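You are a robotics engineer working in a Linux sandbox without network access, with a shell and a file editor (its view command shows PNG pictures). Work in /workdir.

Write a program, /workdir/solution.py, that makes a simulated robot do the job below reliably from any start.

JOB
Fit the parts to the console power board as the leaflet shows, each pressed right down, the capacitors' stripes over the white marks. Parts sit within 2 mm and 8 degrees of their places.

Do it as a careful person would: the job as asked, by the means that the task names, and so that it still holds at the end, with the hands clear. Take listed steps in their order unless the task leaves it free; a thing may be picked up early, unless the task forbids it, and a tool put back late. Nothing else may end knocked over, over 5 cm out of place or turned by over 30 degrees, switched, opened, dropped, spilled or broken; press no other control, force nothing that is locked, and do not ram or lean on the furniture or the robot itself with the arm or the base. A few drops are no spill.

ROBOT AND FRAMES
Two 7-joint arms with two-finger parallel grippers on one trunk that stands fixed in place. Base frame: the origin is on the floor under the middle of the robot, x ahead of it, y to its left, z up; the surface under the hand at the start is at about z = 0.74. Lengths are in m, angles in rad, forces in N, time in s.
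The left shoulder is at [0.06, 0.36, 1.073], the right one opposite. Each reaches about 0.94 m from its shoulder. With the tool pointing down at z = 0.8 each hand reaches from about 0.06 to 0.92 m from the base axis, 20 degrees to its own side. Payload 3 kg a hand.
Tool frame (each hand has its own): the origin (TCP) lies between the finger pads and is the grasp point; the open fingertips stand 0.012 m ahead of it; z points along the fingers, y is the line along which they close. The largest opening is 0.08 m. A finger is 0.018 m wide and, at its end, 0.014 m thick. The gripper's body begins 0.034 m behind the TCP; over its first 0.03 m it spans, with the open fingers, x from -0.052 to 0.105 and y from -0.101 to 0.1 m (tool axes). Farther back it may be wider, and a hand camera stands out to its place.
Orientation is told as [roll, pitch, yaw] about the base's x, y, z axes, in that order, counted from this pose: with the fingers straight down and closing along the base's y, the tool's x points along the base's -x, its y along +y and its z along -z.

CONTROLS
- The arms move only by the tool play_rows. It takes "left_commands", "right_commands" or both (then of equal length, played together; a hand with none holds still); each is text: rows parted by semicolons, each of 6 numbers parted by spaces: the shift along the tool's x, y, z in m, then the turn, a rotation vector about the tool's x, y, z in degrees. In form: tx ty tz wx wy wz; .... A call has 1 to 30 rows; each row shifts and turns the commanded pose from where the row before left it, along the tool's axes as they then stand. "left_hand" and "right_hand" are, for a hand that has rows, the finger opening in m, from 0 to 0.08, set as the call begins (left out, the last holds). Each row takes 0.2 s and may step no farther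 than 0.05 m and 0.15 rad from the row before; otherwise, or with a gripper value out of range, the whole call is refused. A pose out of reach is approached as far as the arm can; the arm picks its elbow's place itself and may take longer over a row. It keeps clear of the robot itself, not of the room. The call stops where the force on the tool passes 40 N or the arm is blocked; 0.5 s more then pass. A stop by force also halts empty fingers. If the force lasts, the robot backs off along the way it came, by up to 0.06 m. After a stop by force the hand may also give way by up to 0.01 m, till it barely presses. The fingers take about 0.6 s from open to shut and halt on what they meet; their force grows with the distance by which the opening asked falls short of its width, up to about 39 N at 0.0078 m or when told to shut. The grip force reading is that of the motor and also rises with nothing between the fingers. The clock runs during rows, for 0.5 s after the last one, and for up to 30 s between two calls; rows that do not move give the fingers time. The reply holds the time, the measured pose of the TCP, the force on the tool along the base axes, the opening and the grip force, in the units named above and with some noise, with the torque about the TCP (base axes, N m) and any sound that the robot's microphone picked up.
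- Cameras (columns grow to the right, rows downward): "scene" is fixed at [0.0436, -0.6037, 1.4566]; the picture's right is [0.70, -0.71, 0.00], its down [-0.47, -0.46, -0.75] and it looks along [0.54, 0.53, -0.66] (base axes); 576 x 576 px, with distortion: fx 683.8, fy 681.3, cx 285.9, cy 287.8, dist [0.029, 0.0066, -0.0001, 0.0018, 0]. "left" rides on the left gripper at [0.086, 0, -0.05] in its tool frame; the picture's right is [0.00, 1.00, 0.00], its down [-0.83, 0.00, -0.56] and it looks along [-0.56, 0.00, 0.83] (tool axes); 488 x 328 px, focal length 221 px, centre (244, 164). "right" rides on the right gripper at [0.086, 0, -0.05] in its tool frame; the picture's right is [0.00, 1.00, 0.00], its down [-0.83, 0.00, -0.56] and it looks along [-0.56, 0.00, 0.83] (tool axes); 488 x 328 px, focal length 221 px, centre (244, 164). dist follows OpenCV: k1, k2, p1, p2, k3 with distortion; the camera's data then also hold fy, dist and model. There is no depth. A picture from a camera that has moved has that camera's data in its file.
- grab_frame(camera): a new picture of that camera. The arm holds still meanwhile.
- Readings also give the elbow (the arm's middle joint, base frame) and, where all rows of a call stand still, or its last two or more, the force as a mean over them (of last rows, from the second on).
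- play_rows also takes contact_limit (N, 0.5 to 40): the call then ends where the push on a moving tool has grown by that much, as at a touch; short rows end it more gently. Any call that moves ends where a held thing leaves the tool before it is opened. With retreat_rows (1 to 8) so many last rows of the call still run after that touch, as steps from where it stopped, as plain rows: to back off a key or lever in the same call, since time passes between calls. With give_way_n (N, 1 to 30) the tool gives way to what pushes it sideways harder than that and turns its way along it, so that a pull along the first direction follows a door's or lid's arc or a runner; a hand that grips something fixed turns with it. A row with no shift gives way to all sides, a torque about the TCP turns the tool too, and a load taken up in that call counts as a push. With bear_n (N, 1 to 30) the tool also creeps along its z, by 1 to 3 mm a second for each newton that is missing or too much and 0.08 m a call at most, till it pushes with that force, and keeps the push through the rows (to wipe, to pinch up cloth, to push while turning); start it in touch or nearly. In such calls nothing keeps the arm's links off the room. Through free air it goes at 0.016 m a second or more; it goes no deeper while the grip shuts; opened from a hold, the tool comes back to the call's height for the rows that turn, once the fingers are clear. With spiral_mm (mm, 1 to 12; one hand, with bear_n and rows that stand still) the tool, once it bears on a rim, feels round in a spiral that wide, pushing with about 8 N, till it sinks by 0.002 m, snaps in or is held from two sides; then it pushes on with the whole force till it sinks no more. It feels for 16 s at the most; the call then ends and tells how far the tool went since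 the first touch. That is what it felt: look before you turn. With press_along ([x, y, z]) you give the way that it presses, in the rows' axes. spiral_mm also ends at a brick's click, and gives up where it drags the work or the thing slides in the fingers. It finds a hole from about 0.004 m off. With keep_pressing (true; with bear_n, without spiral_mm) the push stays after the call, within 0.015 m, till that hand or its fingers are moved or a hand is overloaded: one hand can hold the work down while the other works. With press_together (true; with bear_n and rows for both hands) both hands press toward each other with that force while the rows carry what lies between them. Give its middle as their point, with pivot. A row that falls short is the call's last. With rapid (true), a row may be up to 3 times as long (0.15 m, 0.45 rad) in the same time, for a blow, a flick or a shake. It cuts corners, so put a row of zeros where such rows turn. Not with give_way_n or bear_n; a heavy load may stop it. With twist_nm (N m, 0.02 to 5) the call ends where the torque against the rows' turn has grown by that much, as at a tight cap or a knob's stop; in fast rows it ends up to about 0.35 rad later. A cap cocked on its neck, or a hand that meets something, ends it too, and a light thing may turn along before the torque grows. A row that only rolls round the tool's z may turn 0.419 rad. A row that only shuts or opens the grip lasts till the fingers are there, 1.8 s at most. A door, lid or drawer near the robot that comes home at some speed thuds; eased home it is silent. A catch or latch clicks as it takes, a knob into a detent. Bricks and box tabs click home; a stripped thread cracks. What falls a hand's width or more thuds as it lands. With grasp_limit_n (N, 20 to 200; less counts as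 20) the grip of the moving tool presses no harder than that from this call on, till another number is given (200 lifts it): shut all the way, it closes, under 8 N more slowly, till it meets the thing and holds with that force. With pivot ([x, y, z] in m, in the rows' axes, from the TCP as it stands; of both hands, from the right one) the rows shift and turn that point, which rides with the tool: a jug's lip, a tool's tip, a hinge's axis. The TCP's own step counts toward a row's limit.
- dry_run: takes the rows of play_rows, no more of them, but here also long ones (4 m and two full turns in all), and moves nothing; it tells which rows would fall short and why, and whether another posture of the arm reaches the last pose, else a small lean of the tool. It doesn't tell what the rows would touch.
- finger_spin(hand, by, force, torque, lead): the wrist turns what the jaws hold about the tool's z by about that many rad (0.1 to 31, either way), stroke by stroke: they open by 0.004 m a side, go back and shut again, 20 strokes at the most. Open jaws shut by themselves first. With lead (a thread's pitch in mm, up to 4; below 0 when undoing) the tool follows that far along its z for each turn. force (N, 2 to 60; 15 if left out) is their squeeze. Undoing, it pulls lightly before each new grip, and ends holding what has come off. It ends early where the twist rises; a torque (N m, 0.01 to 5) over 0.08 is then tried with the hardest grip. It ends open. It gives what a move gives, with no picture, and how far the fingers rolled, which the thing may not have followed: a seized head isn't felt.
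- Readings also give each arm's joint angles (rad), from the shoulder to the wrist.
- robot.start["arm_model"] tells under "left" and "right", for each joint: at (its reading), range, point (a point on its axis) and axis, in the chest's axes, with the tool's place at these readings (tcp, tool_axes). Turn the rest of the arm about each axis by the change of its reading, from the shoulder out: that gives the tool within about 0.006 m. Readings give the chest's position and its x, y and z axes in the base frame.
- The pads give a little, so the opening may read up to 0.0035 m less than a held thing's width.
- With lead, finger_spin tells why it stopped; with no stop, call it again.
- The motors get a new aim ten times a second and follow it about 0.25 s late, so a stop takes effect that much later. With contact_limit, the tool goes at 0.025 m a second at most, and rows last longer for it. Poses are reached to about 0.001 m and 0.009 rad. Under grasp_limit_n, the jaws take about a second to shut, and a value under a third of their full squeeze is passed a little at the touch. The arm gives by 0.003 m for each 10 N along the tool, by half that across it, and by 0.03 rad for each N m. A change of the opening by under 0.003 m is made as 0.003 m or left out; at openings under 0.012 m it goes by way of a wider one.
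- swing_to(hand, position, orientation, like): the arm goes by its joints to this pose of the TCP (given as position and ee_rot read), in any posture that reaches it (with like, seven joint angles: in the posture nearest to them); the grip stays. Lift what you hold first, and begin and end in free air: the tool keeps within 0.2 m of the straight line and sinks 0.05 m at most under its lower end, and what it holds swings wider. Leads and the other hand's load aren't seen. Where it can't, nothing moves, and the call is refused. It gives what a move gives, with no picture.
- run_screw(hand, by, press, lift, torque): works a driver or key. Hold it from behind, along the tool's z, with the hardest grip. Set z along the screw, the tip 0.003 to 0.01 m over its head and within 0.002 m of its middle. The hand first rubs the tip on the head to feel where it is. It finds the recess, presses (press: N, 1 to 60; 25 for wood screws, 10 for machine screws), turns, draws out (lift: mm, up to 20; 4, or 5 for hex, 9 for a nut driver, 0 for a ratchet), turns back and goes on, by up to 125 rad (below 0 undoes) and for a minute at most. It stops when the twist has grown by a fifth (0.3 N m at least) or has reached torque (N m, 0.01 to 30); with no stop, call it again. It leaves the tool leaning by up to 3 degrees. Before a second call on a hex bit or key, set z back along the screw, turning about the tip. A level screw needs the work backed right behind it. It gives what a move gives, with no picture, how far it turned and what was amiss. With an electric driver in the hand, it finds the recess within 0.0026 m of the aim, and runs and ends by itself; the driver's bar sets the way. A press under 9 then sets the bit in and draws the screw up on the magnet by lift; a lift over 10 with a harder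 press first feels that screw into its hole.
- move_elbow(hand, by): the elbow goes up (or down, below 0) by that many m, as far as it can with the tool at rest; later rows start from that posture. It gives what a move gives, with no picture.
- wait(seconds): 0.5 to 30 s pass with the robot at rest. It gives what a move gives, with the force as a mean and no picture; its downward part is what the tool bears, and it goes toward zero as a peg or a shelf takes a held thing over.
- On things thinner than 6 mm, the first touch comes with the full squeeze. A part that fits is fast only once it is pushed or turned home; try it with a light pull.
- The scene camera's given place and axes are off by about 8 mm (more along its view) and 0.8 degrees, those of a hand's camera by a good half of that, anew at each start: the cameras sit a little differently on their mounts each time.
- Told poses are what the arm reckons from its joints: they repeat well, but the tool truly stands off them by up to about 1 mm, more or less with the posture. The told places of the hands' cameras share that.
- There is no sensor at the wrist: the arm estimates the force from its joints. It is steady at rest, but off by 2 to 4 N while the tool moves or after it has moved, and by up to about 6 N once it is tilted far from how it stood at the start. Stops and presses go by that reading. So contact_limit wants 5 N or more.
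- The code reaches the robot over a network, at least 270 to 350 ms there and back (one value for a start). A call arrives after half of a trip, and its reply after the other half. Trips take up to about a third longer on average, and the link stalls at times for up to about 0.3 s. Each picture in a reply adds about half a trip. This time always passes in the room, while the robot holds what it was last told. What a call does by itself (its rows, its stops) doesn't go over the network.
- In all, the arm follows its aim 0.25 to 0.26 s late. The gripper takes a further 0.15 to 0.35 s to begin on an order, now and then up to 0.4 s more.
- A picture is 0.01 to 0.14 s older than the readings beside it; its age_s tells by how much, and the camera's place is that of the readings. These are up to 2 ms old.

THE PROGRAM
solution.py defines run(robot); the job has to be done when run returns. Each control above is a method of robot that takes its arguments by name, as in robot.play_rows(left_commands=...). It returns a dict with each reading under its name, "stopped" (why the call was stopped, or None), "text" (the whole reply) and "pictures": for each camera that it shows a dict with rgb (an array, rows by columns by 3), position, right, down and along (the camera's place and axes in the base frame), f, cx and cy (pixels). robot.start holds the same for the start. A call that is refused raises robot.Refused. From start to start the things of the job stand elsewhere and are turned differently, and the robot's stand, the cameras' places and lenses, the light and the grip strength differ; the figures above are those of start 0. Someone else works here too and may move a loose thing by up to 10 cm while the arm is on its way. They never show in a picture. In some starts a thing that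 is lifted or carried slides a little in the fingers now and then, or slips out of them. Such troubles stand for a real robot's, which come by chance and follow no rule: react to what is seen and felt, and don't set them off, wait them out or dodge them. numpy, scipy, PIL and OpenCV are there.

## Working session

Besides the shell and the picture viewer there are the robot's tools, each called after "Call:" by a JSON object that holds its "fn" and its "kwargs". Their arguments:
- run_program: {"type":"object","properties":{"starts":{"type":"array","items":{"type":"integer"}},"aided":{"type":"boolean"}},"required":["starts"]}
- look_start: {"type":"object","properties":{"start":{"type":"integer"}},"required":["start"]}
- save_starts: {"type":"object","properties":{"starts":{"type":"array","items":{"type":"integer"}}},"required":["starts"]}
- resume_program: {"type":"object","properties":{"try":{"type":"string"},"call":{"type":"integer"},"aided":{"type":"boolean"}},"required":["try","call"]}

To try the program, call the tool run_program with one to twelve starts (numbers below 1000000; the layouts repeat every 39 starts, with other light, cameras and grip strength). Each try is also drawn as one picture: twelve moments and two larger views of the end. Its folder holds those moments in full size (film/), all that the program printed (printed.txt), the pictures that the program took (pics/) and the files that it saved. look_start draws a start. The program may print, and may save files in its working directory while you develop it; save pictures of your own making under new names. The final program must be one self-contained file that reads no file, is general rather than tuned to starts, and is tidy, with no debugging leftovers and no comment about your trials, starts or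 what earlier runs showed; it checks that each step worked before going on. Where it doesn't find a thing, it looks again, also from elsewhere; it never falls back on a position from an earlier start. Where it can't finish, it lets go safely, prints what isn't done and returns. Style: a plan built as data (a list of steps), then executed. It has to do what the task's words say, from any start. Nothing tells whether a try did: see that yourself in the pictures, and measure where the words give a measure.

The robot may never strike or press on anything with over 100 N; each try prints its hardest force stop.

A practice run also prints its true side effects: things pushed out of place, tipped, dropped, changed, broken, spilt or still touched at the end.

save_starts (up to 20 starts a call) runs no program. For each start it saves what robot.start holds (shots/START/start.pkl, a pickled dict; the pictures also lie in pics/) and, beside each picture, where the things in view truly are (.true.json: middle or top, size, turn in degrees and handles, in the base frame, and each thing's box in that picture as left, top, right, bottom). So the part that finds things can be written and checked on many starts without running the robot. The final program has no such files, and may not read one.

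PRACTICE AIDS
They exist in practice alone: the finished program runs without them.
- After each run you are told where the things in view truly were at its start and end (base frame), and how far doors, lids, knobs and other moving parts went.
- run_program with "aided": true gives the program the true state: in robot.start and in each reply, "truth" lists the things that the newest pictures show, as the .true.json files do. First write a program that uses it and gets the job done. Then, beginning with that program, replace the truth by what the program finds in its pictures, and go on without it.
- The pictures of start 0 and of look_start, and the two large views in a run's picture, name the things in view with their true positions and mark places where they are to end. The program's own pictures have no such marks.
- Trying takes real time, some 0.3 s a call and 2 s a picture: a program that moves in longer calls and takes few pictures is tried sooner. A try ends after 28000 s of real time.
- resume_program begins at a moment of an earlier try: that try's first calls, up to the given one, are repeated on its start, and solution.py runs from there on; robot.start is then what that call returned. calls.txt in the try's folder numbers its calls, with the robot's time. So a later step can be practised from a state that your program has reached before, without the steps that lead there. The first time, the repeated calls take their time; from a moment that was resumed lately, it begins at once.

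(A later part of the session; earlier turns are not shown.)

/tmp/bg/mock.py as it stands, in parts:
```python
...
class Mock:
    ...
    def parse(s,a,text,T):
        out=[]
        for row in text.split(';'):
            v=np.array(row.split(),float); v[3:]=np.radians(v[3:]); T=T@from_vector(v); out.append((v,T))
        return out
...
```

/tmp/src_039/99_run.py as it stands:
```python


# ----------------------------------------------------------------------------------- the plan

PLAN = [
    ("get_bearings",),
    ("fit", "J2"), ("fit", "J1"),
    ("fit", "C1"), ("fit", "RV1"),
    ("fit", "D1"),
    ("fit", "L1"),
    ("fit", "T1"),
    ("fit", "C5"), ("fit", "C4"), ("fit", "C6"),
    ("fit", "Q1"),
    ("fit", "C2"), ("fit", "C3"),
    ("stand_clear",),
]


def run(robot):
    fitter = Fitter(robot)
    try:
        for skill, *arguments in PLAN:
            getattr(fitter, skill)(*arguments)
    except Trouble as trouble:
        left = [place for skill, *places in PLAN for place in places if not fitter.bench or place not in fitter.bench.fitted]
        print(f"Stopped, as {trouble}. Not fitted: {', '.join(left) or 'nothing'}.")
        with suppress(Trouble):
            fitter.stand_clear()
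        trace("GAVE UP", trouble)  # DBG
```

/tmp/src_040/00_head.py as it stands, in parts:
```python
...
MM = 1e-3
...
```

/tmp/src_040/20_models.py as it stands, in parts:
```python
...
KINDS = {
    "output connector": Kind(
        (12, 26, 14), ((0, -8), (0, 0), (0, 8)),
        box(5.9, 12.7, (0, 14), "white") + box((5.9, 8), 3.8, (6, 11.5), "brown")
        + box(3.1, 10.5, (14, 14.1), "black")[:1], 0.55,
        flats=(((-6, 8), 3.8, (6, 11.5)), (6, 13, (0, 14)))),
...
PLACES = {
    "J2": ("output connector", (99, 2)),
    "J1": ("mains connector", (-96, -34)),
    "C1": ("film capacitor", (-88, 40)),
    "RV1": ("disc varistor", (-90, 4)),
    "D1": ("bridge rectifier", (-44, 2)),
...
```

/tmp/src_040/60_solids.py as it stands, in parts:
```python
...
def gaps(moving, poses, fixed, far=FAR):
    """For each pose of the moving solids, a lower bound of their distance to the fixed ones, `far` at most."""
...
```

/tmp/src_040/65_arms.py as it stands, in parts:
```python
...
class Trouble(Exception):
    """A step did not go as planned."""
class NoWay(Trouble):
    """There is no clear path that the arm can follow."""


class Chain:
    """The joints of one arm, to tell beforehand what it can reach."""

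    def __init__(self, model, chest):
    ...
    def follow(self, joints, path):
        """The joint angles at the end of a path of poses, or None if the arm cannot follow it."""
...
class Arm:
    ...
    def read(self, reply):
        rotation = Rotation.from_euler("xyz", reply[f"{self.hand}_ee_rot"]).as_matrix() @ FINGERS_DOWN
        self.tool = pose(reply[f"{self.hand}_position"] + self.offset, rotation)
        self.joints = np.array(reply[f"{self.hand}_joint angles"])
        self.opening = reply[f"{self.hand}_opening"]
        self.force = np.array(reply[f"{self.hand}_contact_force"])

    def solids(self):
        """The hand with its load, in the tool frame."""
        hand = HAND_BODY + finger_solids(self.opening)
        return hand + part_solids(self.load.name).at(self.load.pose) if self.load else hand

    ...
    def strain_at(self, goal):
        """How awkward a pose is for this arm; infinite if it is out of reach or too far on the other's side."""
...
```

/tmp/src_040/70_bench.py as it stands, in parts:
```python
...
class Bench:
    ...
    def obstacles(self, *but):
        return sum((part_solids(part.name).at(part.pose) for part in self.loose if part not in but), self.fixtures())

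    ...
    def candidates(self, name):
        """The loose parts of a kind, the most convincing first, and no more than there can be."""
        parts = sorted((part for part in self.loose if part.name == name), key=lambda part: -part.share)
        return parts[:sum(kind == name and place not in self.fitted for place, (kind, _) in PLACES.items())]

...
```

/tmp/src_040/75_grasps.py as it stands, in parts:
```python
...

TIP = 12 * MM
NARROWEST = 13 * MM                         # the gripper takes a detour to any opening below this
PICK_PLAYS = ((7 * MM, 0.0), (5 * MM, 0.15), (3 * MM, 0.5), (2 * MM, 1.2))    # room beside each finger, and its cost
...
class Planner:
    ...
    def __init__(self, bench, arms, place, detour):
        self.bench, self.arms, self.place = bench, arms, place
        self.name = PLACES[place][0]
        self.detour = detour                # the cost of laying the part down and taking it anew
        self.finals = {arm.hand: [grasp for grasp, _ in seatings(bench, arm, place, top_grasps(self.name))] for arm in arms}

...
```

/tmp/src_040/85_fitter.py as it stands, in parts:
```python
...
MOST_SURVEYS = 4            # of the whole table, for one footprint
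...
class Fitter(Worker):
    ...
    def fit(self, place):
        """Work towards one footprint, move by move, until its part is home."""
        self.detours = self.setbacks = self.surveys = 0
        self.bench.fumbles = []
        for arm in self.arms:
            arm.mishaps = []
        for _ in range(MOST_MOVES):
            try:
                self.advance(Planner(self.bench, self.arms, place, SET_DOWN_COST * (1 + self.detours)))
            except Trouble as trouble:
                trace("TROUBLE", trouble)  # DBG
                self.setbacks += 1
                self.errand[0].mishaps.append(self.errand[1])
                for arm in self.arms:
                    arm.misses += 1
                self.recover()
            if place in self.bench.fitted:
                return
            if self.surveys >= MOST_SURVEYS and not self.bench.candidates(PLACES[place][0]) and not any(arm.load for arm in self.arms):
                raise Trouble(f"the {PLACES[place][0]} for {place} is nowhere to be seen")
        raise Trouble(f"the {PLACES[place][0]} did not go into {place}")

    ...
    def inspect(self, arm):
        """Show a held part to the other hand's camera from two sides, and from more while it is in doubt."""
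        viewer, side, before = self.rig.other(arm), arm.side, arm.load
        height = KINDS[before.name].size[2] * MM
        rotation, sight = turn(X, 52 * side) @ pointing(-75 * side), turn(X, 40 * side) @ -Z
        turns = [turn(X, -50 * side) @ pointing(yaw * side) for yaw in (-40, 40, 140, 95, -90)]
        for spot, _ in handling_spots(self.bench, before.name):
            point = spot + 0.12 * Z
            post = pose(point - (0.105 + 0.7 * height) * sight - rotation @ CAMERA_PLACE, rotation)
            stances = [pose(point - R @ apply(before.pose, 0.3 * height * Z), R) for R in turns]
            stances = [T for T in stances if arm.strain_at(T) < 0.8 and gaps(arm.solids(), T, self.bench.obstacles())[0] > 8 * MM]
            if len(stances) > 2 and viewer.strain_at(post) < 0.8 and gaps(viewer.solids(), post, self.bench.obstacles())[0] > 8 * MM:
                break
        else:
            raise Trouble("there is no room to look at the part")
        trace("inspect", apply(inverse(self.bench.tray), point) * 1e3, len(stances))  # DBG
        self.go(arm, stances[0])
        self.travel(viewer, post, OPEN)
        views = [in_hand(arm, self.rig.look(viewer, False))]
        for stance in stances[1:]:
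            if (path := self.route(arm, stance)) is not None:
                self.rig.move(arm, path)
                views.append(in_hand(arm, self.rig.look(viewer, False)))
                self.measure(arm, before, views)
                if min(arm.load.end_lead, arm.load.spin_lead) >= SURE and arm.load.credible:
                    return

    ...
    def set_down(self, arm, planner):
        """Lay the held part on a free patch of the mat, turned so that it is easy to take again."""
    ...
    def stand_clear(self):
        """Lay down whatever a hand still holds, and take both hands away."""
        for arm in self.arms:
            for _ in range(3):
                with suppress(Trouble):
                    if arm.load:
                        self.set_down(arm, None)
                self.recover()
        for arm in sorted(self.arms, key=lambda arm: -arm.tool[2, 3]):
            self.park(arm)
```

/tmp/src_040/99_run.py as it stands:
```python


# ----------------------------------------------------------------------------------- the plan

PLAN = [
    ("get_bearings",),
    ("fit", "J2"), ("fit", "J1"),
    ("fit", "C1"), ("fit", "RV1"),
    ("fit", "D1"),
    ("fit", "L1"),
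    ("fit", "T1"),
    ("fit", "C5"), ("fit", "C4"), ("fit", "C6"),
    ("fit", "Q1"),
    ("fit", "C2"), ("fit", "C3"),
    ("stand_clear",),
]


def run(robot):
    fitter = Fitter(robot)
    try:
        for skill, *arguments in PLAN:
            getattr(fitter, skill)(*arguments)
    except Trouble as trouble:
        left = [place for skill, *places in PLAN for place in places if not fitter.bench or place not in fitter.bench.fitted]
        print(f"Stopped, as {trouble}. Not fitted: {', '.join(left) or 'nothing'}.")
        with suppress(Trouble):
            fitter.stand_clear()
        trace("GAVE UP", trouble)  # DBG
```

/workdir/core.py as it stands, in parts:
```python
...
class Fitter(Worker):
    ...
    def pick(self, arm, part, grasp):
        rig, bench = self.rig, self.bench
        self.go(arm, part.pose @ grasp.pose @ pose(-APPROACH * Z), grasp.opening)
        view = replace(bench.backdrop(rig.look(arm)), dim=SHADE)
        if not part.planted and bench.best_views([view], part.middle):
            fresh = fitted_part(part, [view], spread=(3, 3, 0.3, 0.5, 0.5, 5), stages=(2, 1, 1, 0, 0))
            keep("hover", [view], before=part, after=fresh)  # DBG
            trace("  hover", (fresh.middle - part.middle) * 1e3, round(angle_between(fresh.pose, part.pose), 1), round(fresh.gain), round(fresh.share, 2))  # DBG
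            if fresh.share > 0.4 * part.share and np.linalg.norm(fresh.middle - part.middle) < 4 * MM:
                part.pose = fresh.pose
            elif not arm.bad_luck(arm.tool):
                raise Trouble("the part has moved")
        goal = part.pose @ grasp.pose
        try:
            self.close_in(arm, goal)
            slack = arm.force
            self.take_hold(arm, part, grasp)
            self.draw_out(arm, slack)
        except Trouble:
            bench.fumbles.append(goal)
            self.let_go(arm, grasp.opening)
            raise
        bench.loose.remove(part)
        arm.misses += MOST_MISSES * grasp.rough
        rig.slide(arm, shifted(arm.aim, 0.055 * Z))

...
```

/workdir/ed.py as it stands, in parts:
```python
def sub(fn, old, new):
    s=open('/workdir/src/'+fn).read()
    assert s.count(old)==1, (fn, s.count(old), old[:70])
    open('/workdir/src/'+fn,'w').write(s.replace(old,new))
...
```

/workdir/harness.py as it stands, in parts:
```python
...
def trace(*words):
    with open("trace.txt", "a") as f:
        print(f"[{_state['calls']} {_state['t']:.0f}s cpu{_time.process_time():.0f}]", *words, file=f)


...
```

```bash
cd /workdir; export OMP_NUM_THREADS=1 OPENBLAS_NUM_THREADS=1; for r in runs/040_* runs/039_*; do grep -H -B7 "pins did not find" $r/trace.txt | grep -E "above|pressed|driven|comes free" | cut -c6-150; done; grep -c FITTED runs/040_*/trace.txt
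```

```text
040_start195/trace.txt-[819 1618s cpu225]   above [ 0.71 -0.44  8.21]
040_start195/trace.txt-[820 1636s cpu225]   pressed [ 1.41 -0.34  4.21] [0.  0.6 4.5]
040_start195/trace.txt-[824 1640s cpu225]   comes free 0.6449102804322439
040_start196/trace.txt-[366 678s cpu83]   above [ 0.25 -0.1   8.21]
040_start196/trace.txt-[367 685s cpu83]   pressed [-0.55 -2.    7.91] [2.4 2.  0.9]
040_start196/trace.txt-[371 688s cpu83]   comes free 0.8591839992666579
040_start199/trace.txt-[470 884s cpu143]   above [-0.3   0.47  8.28]
040_start199/trace.txt-[471 891s cpu143]   pressed [-0.2  -2.63  6.88] [-0.1  0.2  2.1]
040_start199/trace.txt-[475 895s cpu143]   comes free 0.6697009316651552
040_start199/trace.txt-[541 1058s cpu190]   above [-0.15  0.06  8.99]
040_start199/trace.txt-[542 1075s cpu190]   pressed [-0.15 -0.44  7.09] [3.  0.3 6.3]
040_start199/trace.txt-[546 1078s cpu190]   comes free 0.7167431136039064
040_start200/trace.txt-[551 1053s cpu131]   above [ 0.11 -0.05  8.39]
040_start200/trace.txt-[552 1062s cpu131]   pressed [-1.19  0.75  5.69] [0.  0.9 3. ]
040_start200/trace.txt-[556 1066s cpu131]   comes free 0.8516940434081345
040_start202/trace.txt-[459 886s cpu114]   above [0.15 0.07 8.07]
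040_start202/trace.txt-[460 903s cpu114]   pressed [-3.25 -2.13  6.57] [ 0.2  0.  23.2]
040_start202/trace.txt-[466 909s cpu114]   comes free 0.6532022721850709
040_start205/trace.txt-[573 1082s cpu140]   above [0.44 0.63 8.46]
040_start205/trace.txt-[574 1092s cpu140]   pressed [6.04 0.23 3.66] [-0.9 -1.2  2.1]
040_start205/trace.txt-[578 1095s cpu140]   comes free 0.7223939530277039
039_start181/trace.txt-[516 960s cpu148]   above [-0.02  0.41  8.62]
039_start181/trace.txt-[517 969s cpu148]   pressed [-3.22  0.51  2.22] [-1.4  2.3  2.4]
039_start181/trace.txt-[521 973s cpu148]   comes free 0.6876467718144316
runs/040_start195/trace.txt:13
runs/040_start196/trace.txt:13
runs/040_start197/trace.txt:13
runs/040_start198/trace.txt:13
runs/040_start199/trace.txt:13
runs/040_start200/trace.txt:13
runs/040_start201/trace.txt:13
runs/040_start202/trace.txt:13
runs/040_start203/trace.txt:13
runs/040_start204/trace.txt:13
runs/040_start205/trace.txt:13
runs/040_start211/trace.txt:13
```

```bash
cd /workdir; cat > /tmp/e.py <<'EOF'
from ed import *
sub('65_arms.py', '''    """There is no clear path that the arm can follow."""

''', '''    """There is no clear path that the arm can follow."""


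FAULTS = (Trouble, ValueError, IndexError, cv2.error)       # the others come of pictures that make no sense

''')
sub('85_fitter.py', '''            except Trouble as trouble:
                trace("TROUBLE", trouble)  # DBG
                self.setbacks += 1''', '''            except FAULTS:
                trace("TROUBLE", __import__("sys").exc_info()[1], "" if isinstance(__import__("sys").exc_info()[1], Trouble) else "CRASH " + __import__("traceback").format_exc())  # DBG
                self.setbacks += 1''')
sub('85_fitter.py', '''                with suppress(Trouble):
                    if arm.load:
                        self.set_down(arm, None)''', '''                with suppress(*FAULTS):
                    if arm.load:
                        self.set_down(arm, None)''')
sub('99_run.py', '''    except Trouble as trouble:''', '''    except FAULTS as trouble:''')
sub('99_run.py', '''        with suppress(Trouble):''', '''        with suppress(*FAULTS):''')
EOF
./e.sh; cat harness.py | head -70; cat build.sh; grep -n "except Trouble as" src/*
```

```text
# ---- development harness
import pickle as _pickle, time as _time, traceback as _traceback
np.set_printoptions(precision=2, suppress=True, linewidth=200)
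_state = {"calls": 0, "t": 0.0, "rgb": {}, "cards": {}}


def trace(*words):
    with open("trace.txt", "a") as f:
        print(f"[{_state['calls']} {_state['t']:.0f}s cpu{_time.process_time():.0f}]", *words, file=f)


def keep(tag, views, **things):
    import zlib
    slim = []
    for v in views:
        d = dict(vars(v))
        d["call"] = _state["rgb"][zlib.crc32(v.rgb[::7, ::7].tobytes())]
        d["rgb"] = None
        d["even"] = float(np.std(v.colours[..., 1] / (v.rgb[..., 1] + 1e-3), where=v.rgb[..., 1] > 20)) > 1e-4
        d["card"] = _state["cards"][v.hand]
        d["colours"] = None
        d["hidden"] = v.hidden.astype(np.float16)
        slim.append(d)
    for k, t in things.items():
        if isinstance(t, Part):
            things[k] = dict(vars(t))
        if isinstance(t, Bench):
            things[k] = {**vars(t), "loose": [dict(vars(p)) for p in t.loose]}
    with open("keep.pkl", "ab") as f:
        _pickle.dump(zlib.compress(_pickle.dumps((tag, _state["calls"], slim, things))), f)


class _Proxy:
    def __init__(self, robot):
        self._robot, self.Refused, self._log = robot, robot.Refused, open("log.pkl", "wb")
        self.start = self._keep("start", {}, robot.start)

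    def _keep(self, name, args, reply):
        slim = dict(reply)
        slim["pictures"] = {c: {**p, "rgb": cv2.imencode(".png", p["rgb"])[1]} for c, p in (reply.get("pictures") or {}).items()}
        if name == "grab_frame":
            import zlib
            _state["rgb"][zlib.crc32(reply["pictures"][args["camera"]]["rgb"][::7, ::7].tobytes())] = _state["calls"]
        _pickle.dump((name, args, slim), self._log)
        self._log.flush()
        _state["t"] = reply.get("time", _state["t"])
        if reply.get("stopped") or "heard" in reply.get("text", ""):
            trace("   reply:", str(reply.get("stopped"))[:110], [l for l in reply["text"].split("\n") if "heard" in l or "went" in l])
        return {k: v for k, v in reply.items() if k != "truth"}

    def __getattr__(self, name):
        def call(**args):
            _state["calls"] += 1
            if _state["calls"] > 1050:
                raise RuntimeError("call budget")
            try:
                return self._keep(name, args, getattr(self._robot, name)(**args))
            except self.Refused as e:
                _pickle.dump((name, args, {"refused": str(e)}), self._log)
                raise
        return call


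_run = run


def run(robot):
    cv2.setNumThreads(1)
#!/bin/sh
# core.py: importable offline; solution.py: with harness (dev, plus an optional experiment file) or stripped (final)
cd /workdir; cat src/*.py > core.py; printf '\n\ndef trace(*words):\n    print(*words)\n\n\ndef keep(*a, **k):\n    pass\n\n\n_state = {"cards": {}}\n' >> core.py
if [ "$1" = final ]; then cat src/*.py | grep -v '# DBG' > solution.py; else cat src/*.py harness.py $1 > solution.py; fi
python3 -c "import core"
src/80_work.py:135:        except Trouble as trouble:
```

```bash
cd /workdir; cat > /tmp/e.py <<'EOF'
from ed import *
sub('80_work.py', '''        except Trouble as trouble:
            trace("  no view:", trouble)  # DBG''', '''        except Trouble:
            trace("  no view:", __import__("sys").exc_info()[1])  # DBG''')
EOF
./e.sh
cat > lint.py <<'EOF'
import ast, sys, re, builtins
src = open(sys.argv[1]).read(); tree = ast.parse(src)
loads = {n.id for n in ast.walk(tree) if isinstance(n, ast.Name) and isinstance(n.ctx, ast.Load)}
attrs = {n.attr for n in ast.walk(tree) if isinstance(n, ast.Attribute) and isinstance(n.ctx, ast.Load)}
strings = {n.value for n in ast.walk(tree) if isinstance(n, ast.Constant) and isinstance(n.value, str)}
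stores = {n.id for n in ast.walk(tree) if isinstance(n, ast.Name) and isinstance(n.ctx, ast.Store)}
defs = {n.name for n in ast.walk(tree) if isinstance(n, (ast.FunctionDef, ast.ClassDef))} | {a.arg for n in ast.walk(tree) if isinstance(n, ast.arguments) for a in n.args + n.kwonlyargs + [x for x in (n.vararg, n.kwarg) if x]}
imports = {(a.asname or a.name) for n in ast.walk(tree) if isinstance(n, (ast.Import, ast.ImportFrom)) for a in n.names}
handlers = {n.name for n in ast.walk(tree) if isinstance(n, ast.ExceptHandler) and n.name}
print("undefined", loads - stores - defs - imports - handlers - set(dir(builtins)))
print("unused imports", imports - loads)
for n in tree.body:
    if isinstance(n, (ast.FunctionDef, ast.ClassDef)) and n.name not in loads and n.name != "run": print("unused def", n.name)
    if isinstance(n, ast.Assign):
        for t in n.targets:
            for m in ast.walk(t):
                if isinstance(m, ast.Name) and m.id not in loads: print("unused global", m.id)
    if isinstance(n, ast.ClassDef):
        for m in n.body:
            if isinstance(m, ast.FunctionDef) and m.name not in attrs and m.name not in strings and not m.name.startswith("__"): print("unused method", n.name, m.name)
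            if isinstance(m, ast.AnnAssign) and m.target.id not in attrs: print("unused field", n.name, m.target.id)
for n in ast.walk(tree):
    if isinstance(n, ast.Attribute) and isinstance(n.ctx, ast.Store) and n.attr not in attrs: print("unused attr", n.attr, n.lineno)
    if isinstance(n, ast.FunctionDef):
        L = {m.id for m in ast.walk(n) if isinstance(m, ast.Name) and isinstance(m.ctx, ast.Load)}
        S = {m.id for m in ast.walk(n) if isinstance(m, ast.Name) and isinstance(m.ctx, ast.Store)} | {m.name for m in ast.walk(n) if isinstance(m, ast.ExceptHandler) and m.name}
        A = {a.arg for a in n.args.args} - {"self"}
        for v in (S | A) - L - {"_"}: print("unused local", n.name, v)
print("long lines", [(i + 1, len(l)) for i, l in enumerate(src.split("\n")) if len(l) > 132])
print("leftovers", [l for l in src.split("\n") if re.search(r"\btrace\b|\bkeep\(|_state\b|DBG|truth|open\(", l)])
print(len(src.split("\n")), "lines")
EOF
cat src/*.py | grep -v '# DBG' > /tmp/final.py; python3 lint.py /tmp/final.py; grep -n "#" /tmp/final.py | grep -v "^.*# ----" | cut -c1-170
```

```text
undefined set()
unused imports set()
unused global TIP
long lines [(2356, 135), (2550, 133)]
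leftovers []
2760 lines
94:# Colour of each material beside the mat, and how much darker or brighter it may show.
188:    distinct: float                 # the share of its outline that it usually explains in a picture
190:    tumbles: bool = False           # if it falls, it may go a long way over the table
191:    either_way: bool = False        # it looks and fits the same after half a turn
192:    ribbed: bool = False            # its ribs show even where its colour is that of the table
193:    pattern: float = 0.08           # the least share of its outline that shows a fine pattern, as no shadow does
194:    flats: tuple = None             # the boxes whose sides the fingers meet, closing along x and along y
251:# The footprints printed on the board, from the middle of its upper face.
269:# The tray, from the middle of its mat: its foam pads (middle, size) and the ticket on it.
301:    lens: np.ndarray            # f, cx, cy
305:    colours: np.ndarray = None  # the picture without the camera's cast
306:    hidden: np.ndarray = None   # inverse depth of what may stand in front of a part
307:    ground: np.ndarray = None   # which of GROUNDS each pixel shows where no part lies
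308:    dim: float = 1.0            # how much darker than usual a part may show, as under a hand
981:TOUCH = 7.0                 # N, the least push that the arms tell from their own noise
982:GIVE = 0.15 * MM            # by which an arm yields to each newton across its tool, and twice that along it
995:FAULTS = (Trouble, ValueError, IndexError, cv2.error)       # the others come of pictures that make no sense
1083:        self.offset = np.zeros(3)   # of the tool from where the readings put it
1085:        self.load = None            # the part that it holds, posed in the tool frame
1086:        self.span = OPEN            # the opening at which the fingers met that part
1087:        self.misses = 0             # moves that went wrong since it took that part
1088:        self.mishaps = []           # poses at which a move went wrong
1148:        self.missing = None         # the name of a part that went missing, and where it was last known to be
1149:        self.snapped = False        # a part was heard to snap home
1254:SURE = 40.0                     # the lead from which it is clear which way round a part is
1263:    gain: float = 0.0           # the area (mm2) that it explains in a picture
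1264:    share: float = 0.0          # the same as a share of its outline
1265:    ripple: float = 0.0         # the share of its outline in which the pictures show a fine pattern
1266:    merit: float = 0.0          # the gain over all pictures, the pins counting fourfold
1267:    end_lead: float = 0.0       # by how much all pictures so far favour it over itself upside down
1268:    spin_lead: float = 0.0      # and over itself turned about its own axis
1269:    planted: bool = False       # it stands with its pins in the holes of a pad
1382:        self.fumbles = []           # poses of the tool at which it failed to take a part
1383:        self.refuted = []           # kinds and points of parts that a closer look did not bear out
1644:NARROWEST = 13 * MM                         # the gripper takes a detour to any opening below this
1645:PICK_PLAYS = ((7 * MM, 0.0), (5 * MM, 0.15), (3 * MM, 0.5), (2 * MM, 1.2))    # room beside each finger, and its cost
1648:CLEARING_COST = 5.0                         # of laying a neighbour aside
1649:DRAG_COST = 8.0                             # a part that is dragged by its top often stays behind or jams
1650:STUCK_COST = 22.0                           # of a part that has to be shoved again before it can be taken
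1651:PUSHING_TIPS = ((0.0, (-14.4, 14.4)), (OPEN, (40, 54.4)), (OPEN, (-54.4, -40)))    # both shut, or either one
1652:APPROACH = 45 * MM                          # the last, straight stretch of the way to a grasp
1661:    hold: float                 # from 0 to 1, how much of the pads bears on the part
1663:    opening: float = OPEN       # before it is taken, or after it is let go
1664:    rough: bool = False         # it is only good for moving the part to a free place
1673:    drags: bool = False         # the fingertip bears on the top of the part
1917:        self.detour = detour                # the cost of laying the part down and taking it anew
2058:# Views of the board for calibrating a camera: pitch and yaw of the tool, and distance.
2060:# Views that cover the table: camera place beside the tray's middle, pitch of the tool.
2076:        self.errand = None          # the arm that travelled last, and its goal
2077:        self.setbacks = 0           # moves that went wrong on the way to the present footprint
2282:PRESS = 25.0                # N, to push a part home
2283:PULL = 4.5 * MM             # of lift, which pulls with about 13 N on a part that does not follow
2284:HOVER = 36 * MM             # of a part's underside over the board, before it goes down
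2285:SHADE = 0.45                # how much darker than usual a part may show under a hand
2286:MOST_MOVES = 30             # for one footprint
2287:MOST_SURVEYS = 4            # of the whole table, for one footprint
2288:MOST_MISSES = 4             # with one hold on a part
2336:        self.detours = 0            # how often a part was laid down again on the way to the present footprint
2337:        self.surveys = 0            # how often the table was searched for its part
```

```bash
cd /workdir; sed -n '2356p;2550p' /tmp/final.py; cat > /tmp/e.py <<'EOF'
from ed import *
sub('75_grasps.py', '''TIP = 12 * MM
''', '')
sub('75_grasps.py', '''DRAG_COST = 8.0                             # a part that is dragged by its top often stays behind or jams''', '''DRAG_COST = 8.0                             # a part that is dragged by its top may stay behind or jam''')
sub('85_fitter.py', '''            if self.surveys >= MOST_SURVEYS and not self.bench.candidates(PLACES[place][0]) and not any(arm.load for arm in self.arms):
                raise Trouble(f"the {PLACES[place][0]} for {place} is nowhere to be seen")
        raise Trouble(f"the {PLACES[place][0]} did not go into {place}")''', '''            if self.surveys >= MOST_SURVEYS and not self.bench.candidates(name) and not any(arm.load for arm in self.arms):
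                raise Trouble(f"the {name} for {place} is nowhere to be seen")
        raise Trouble(f"the {name} did not go into {place}")''')
sub('85_fitter.py', '''        self.detours = self.setbacks = self.surveys = 0
        self.bench.fumbles = []''', '''        name = PLACES[place][0]
        self.detours = self.setbacks = self.surveys = 0
        self.bench.fumbles = []''')
sub('85_fitter.py', '''            if len(stances) > 2 and viewer.strain_at(post) < 0.8 and gaps(viewer.solids(), post, self.bench.obstacles())[0] > 8 * MM:''',
'''            if len(stances) > 2 and viewer.strain_at(post) < 0.8 and gaps(viewer.solids(), post, obstacles)[0] > 8 * MM:''')
sub('85_fitter.py', '''gaps(arm.solids(), T, self.bench.obstacles())[0] > 8 * MM]''', '''gaps(arm.solids(), T, obstacles)[0] > 8 * MM]''')
sub('85_fitter.py', '''        height = KINDS[before.name].size[2] * MM
''', '''        height, obstacles = KINDS[before.name].size[2] * MM, self.bench.obstacles()
''')
EOF
./e.sh; cat src/*.py | grep -v '# DBG' > /tmp/final.py; python3 lint.py /tmp/final.py; grep -n "TIP\b" src/* *.py | grep -v "^core\|^solution" | head
```

```text
            if self.surveys >= MOST_SURVEYS and not self.bench.candidates(PLACES[place][0]) and not any(arm.load for arm in self.arms):
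            if len(stances) > 2 and viewer.strain_at(post) < 0.8 and gaps(viewer.solids(), post, self.bench.obstacles())[0] > 8 * MM:
undefined set()
unused imports set()
long lines []
leftovers []
2760 lines
```

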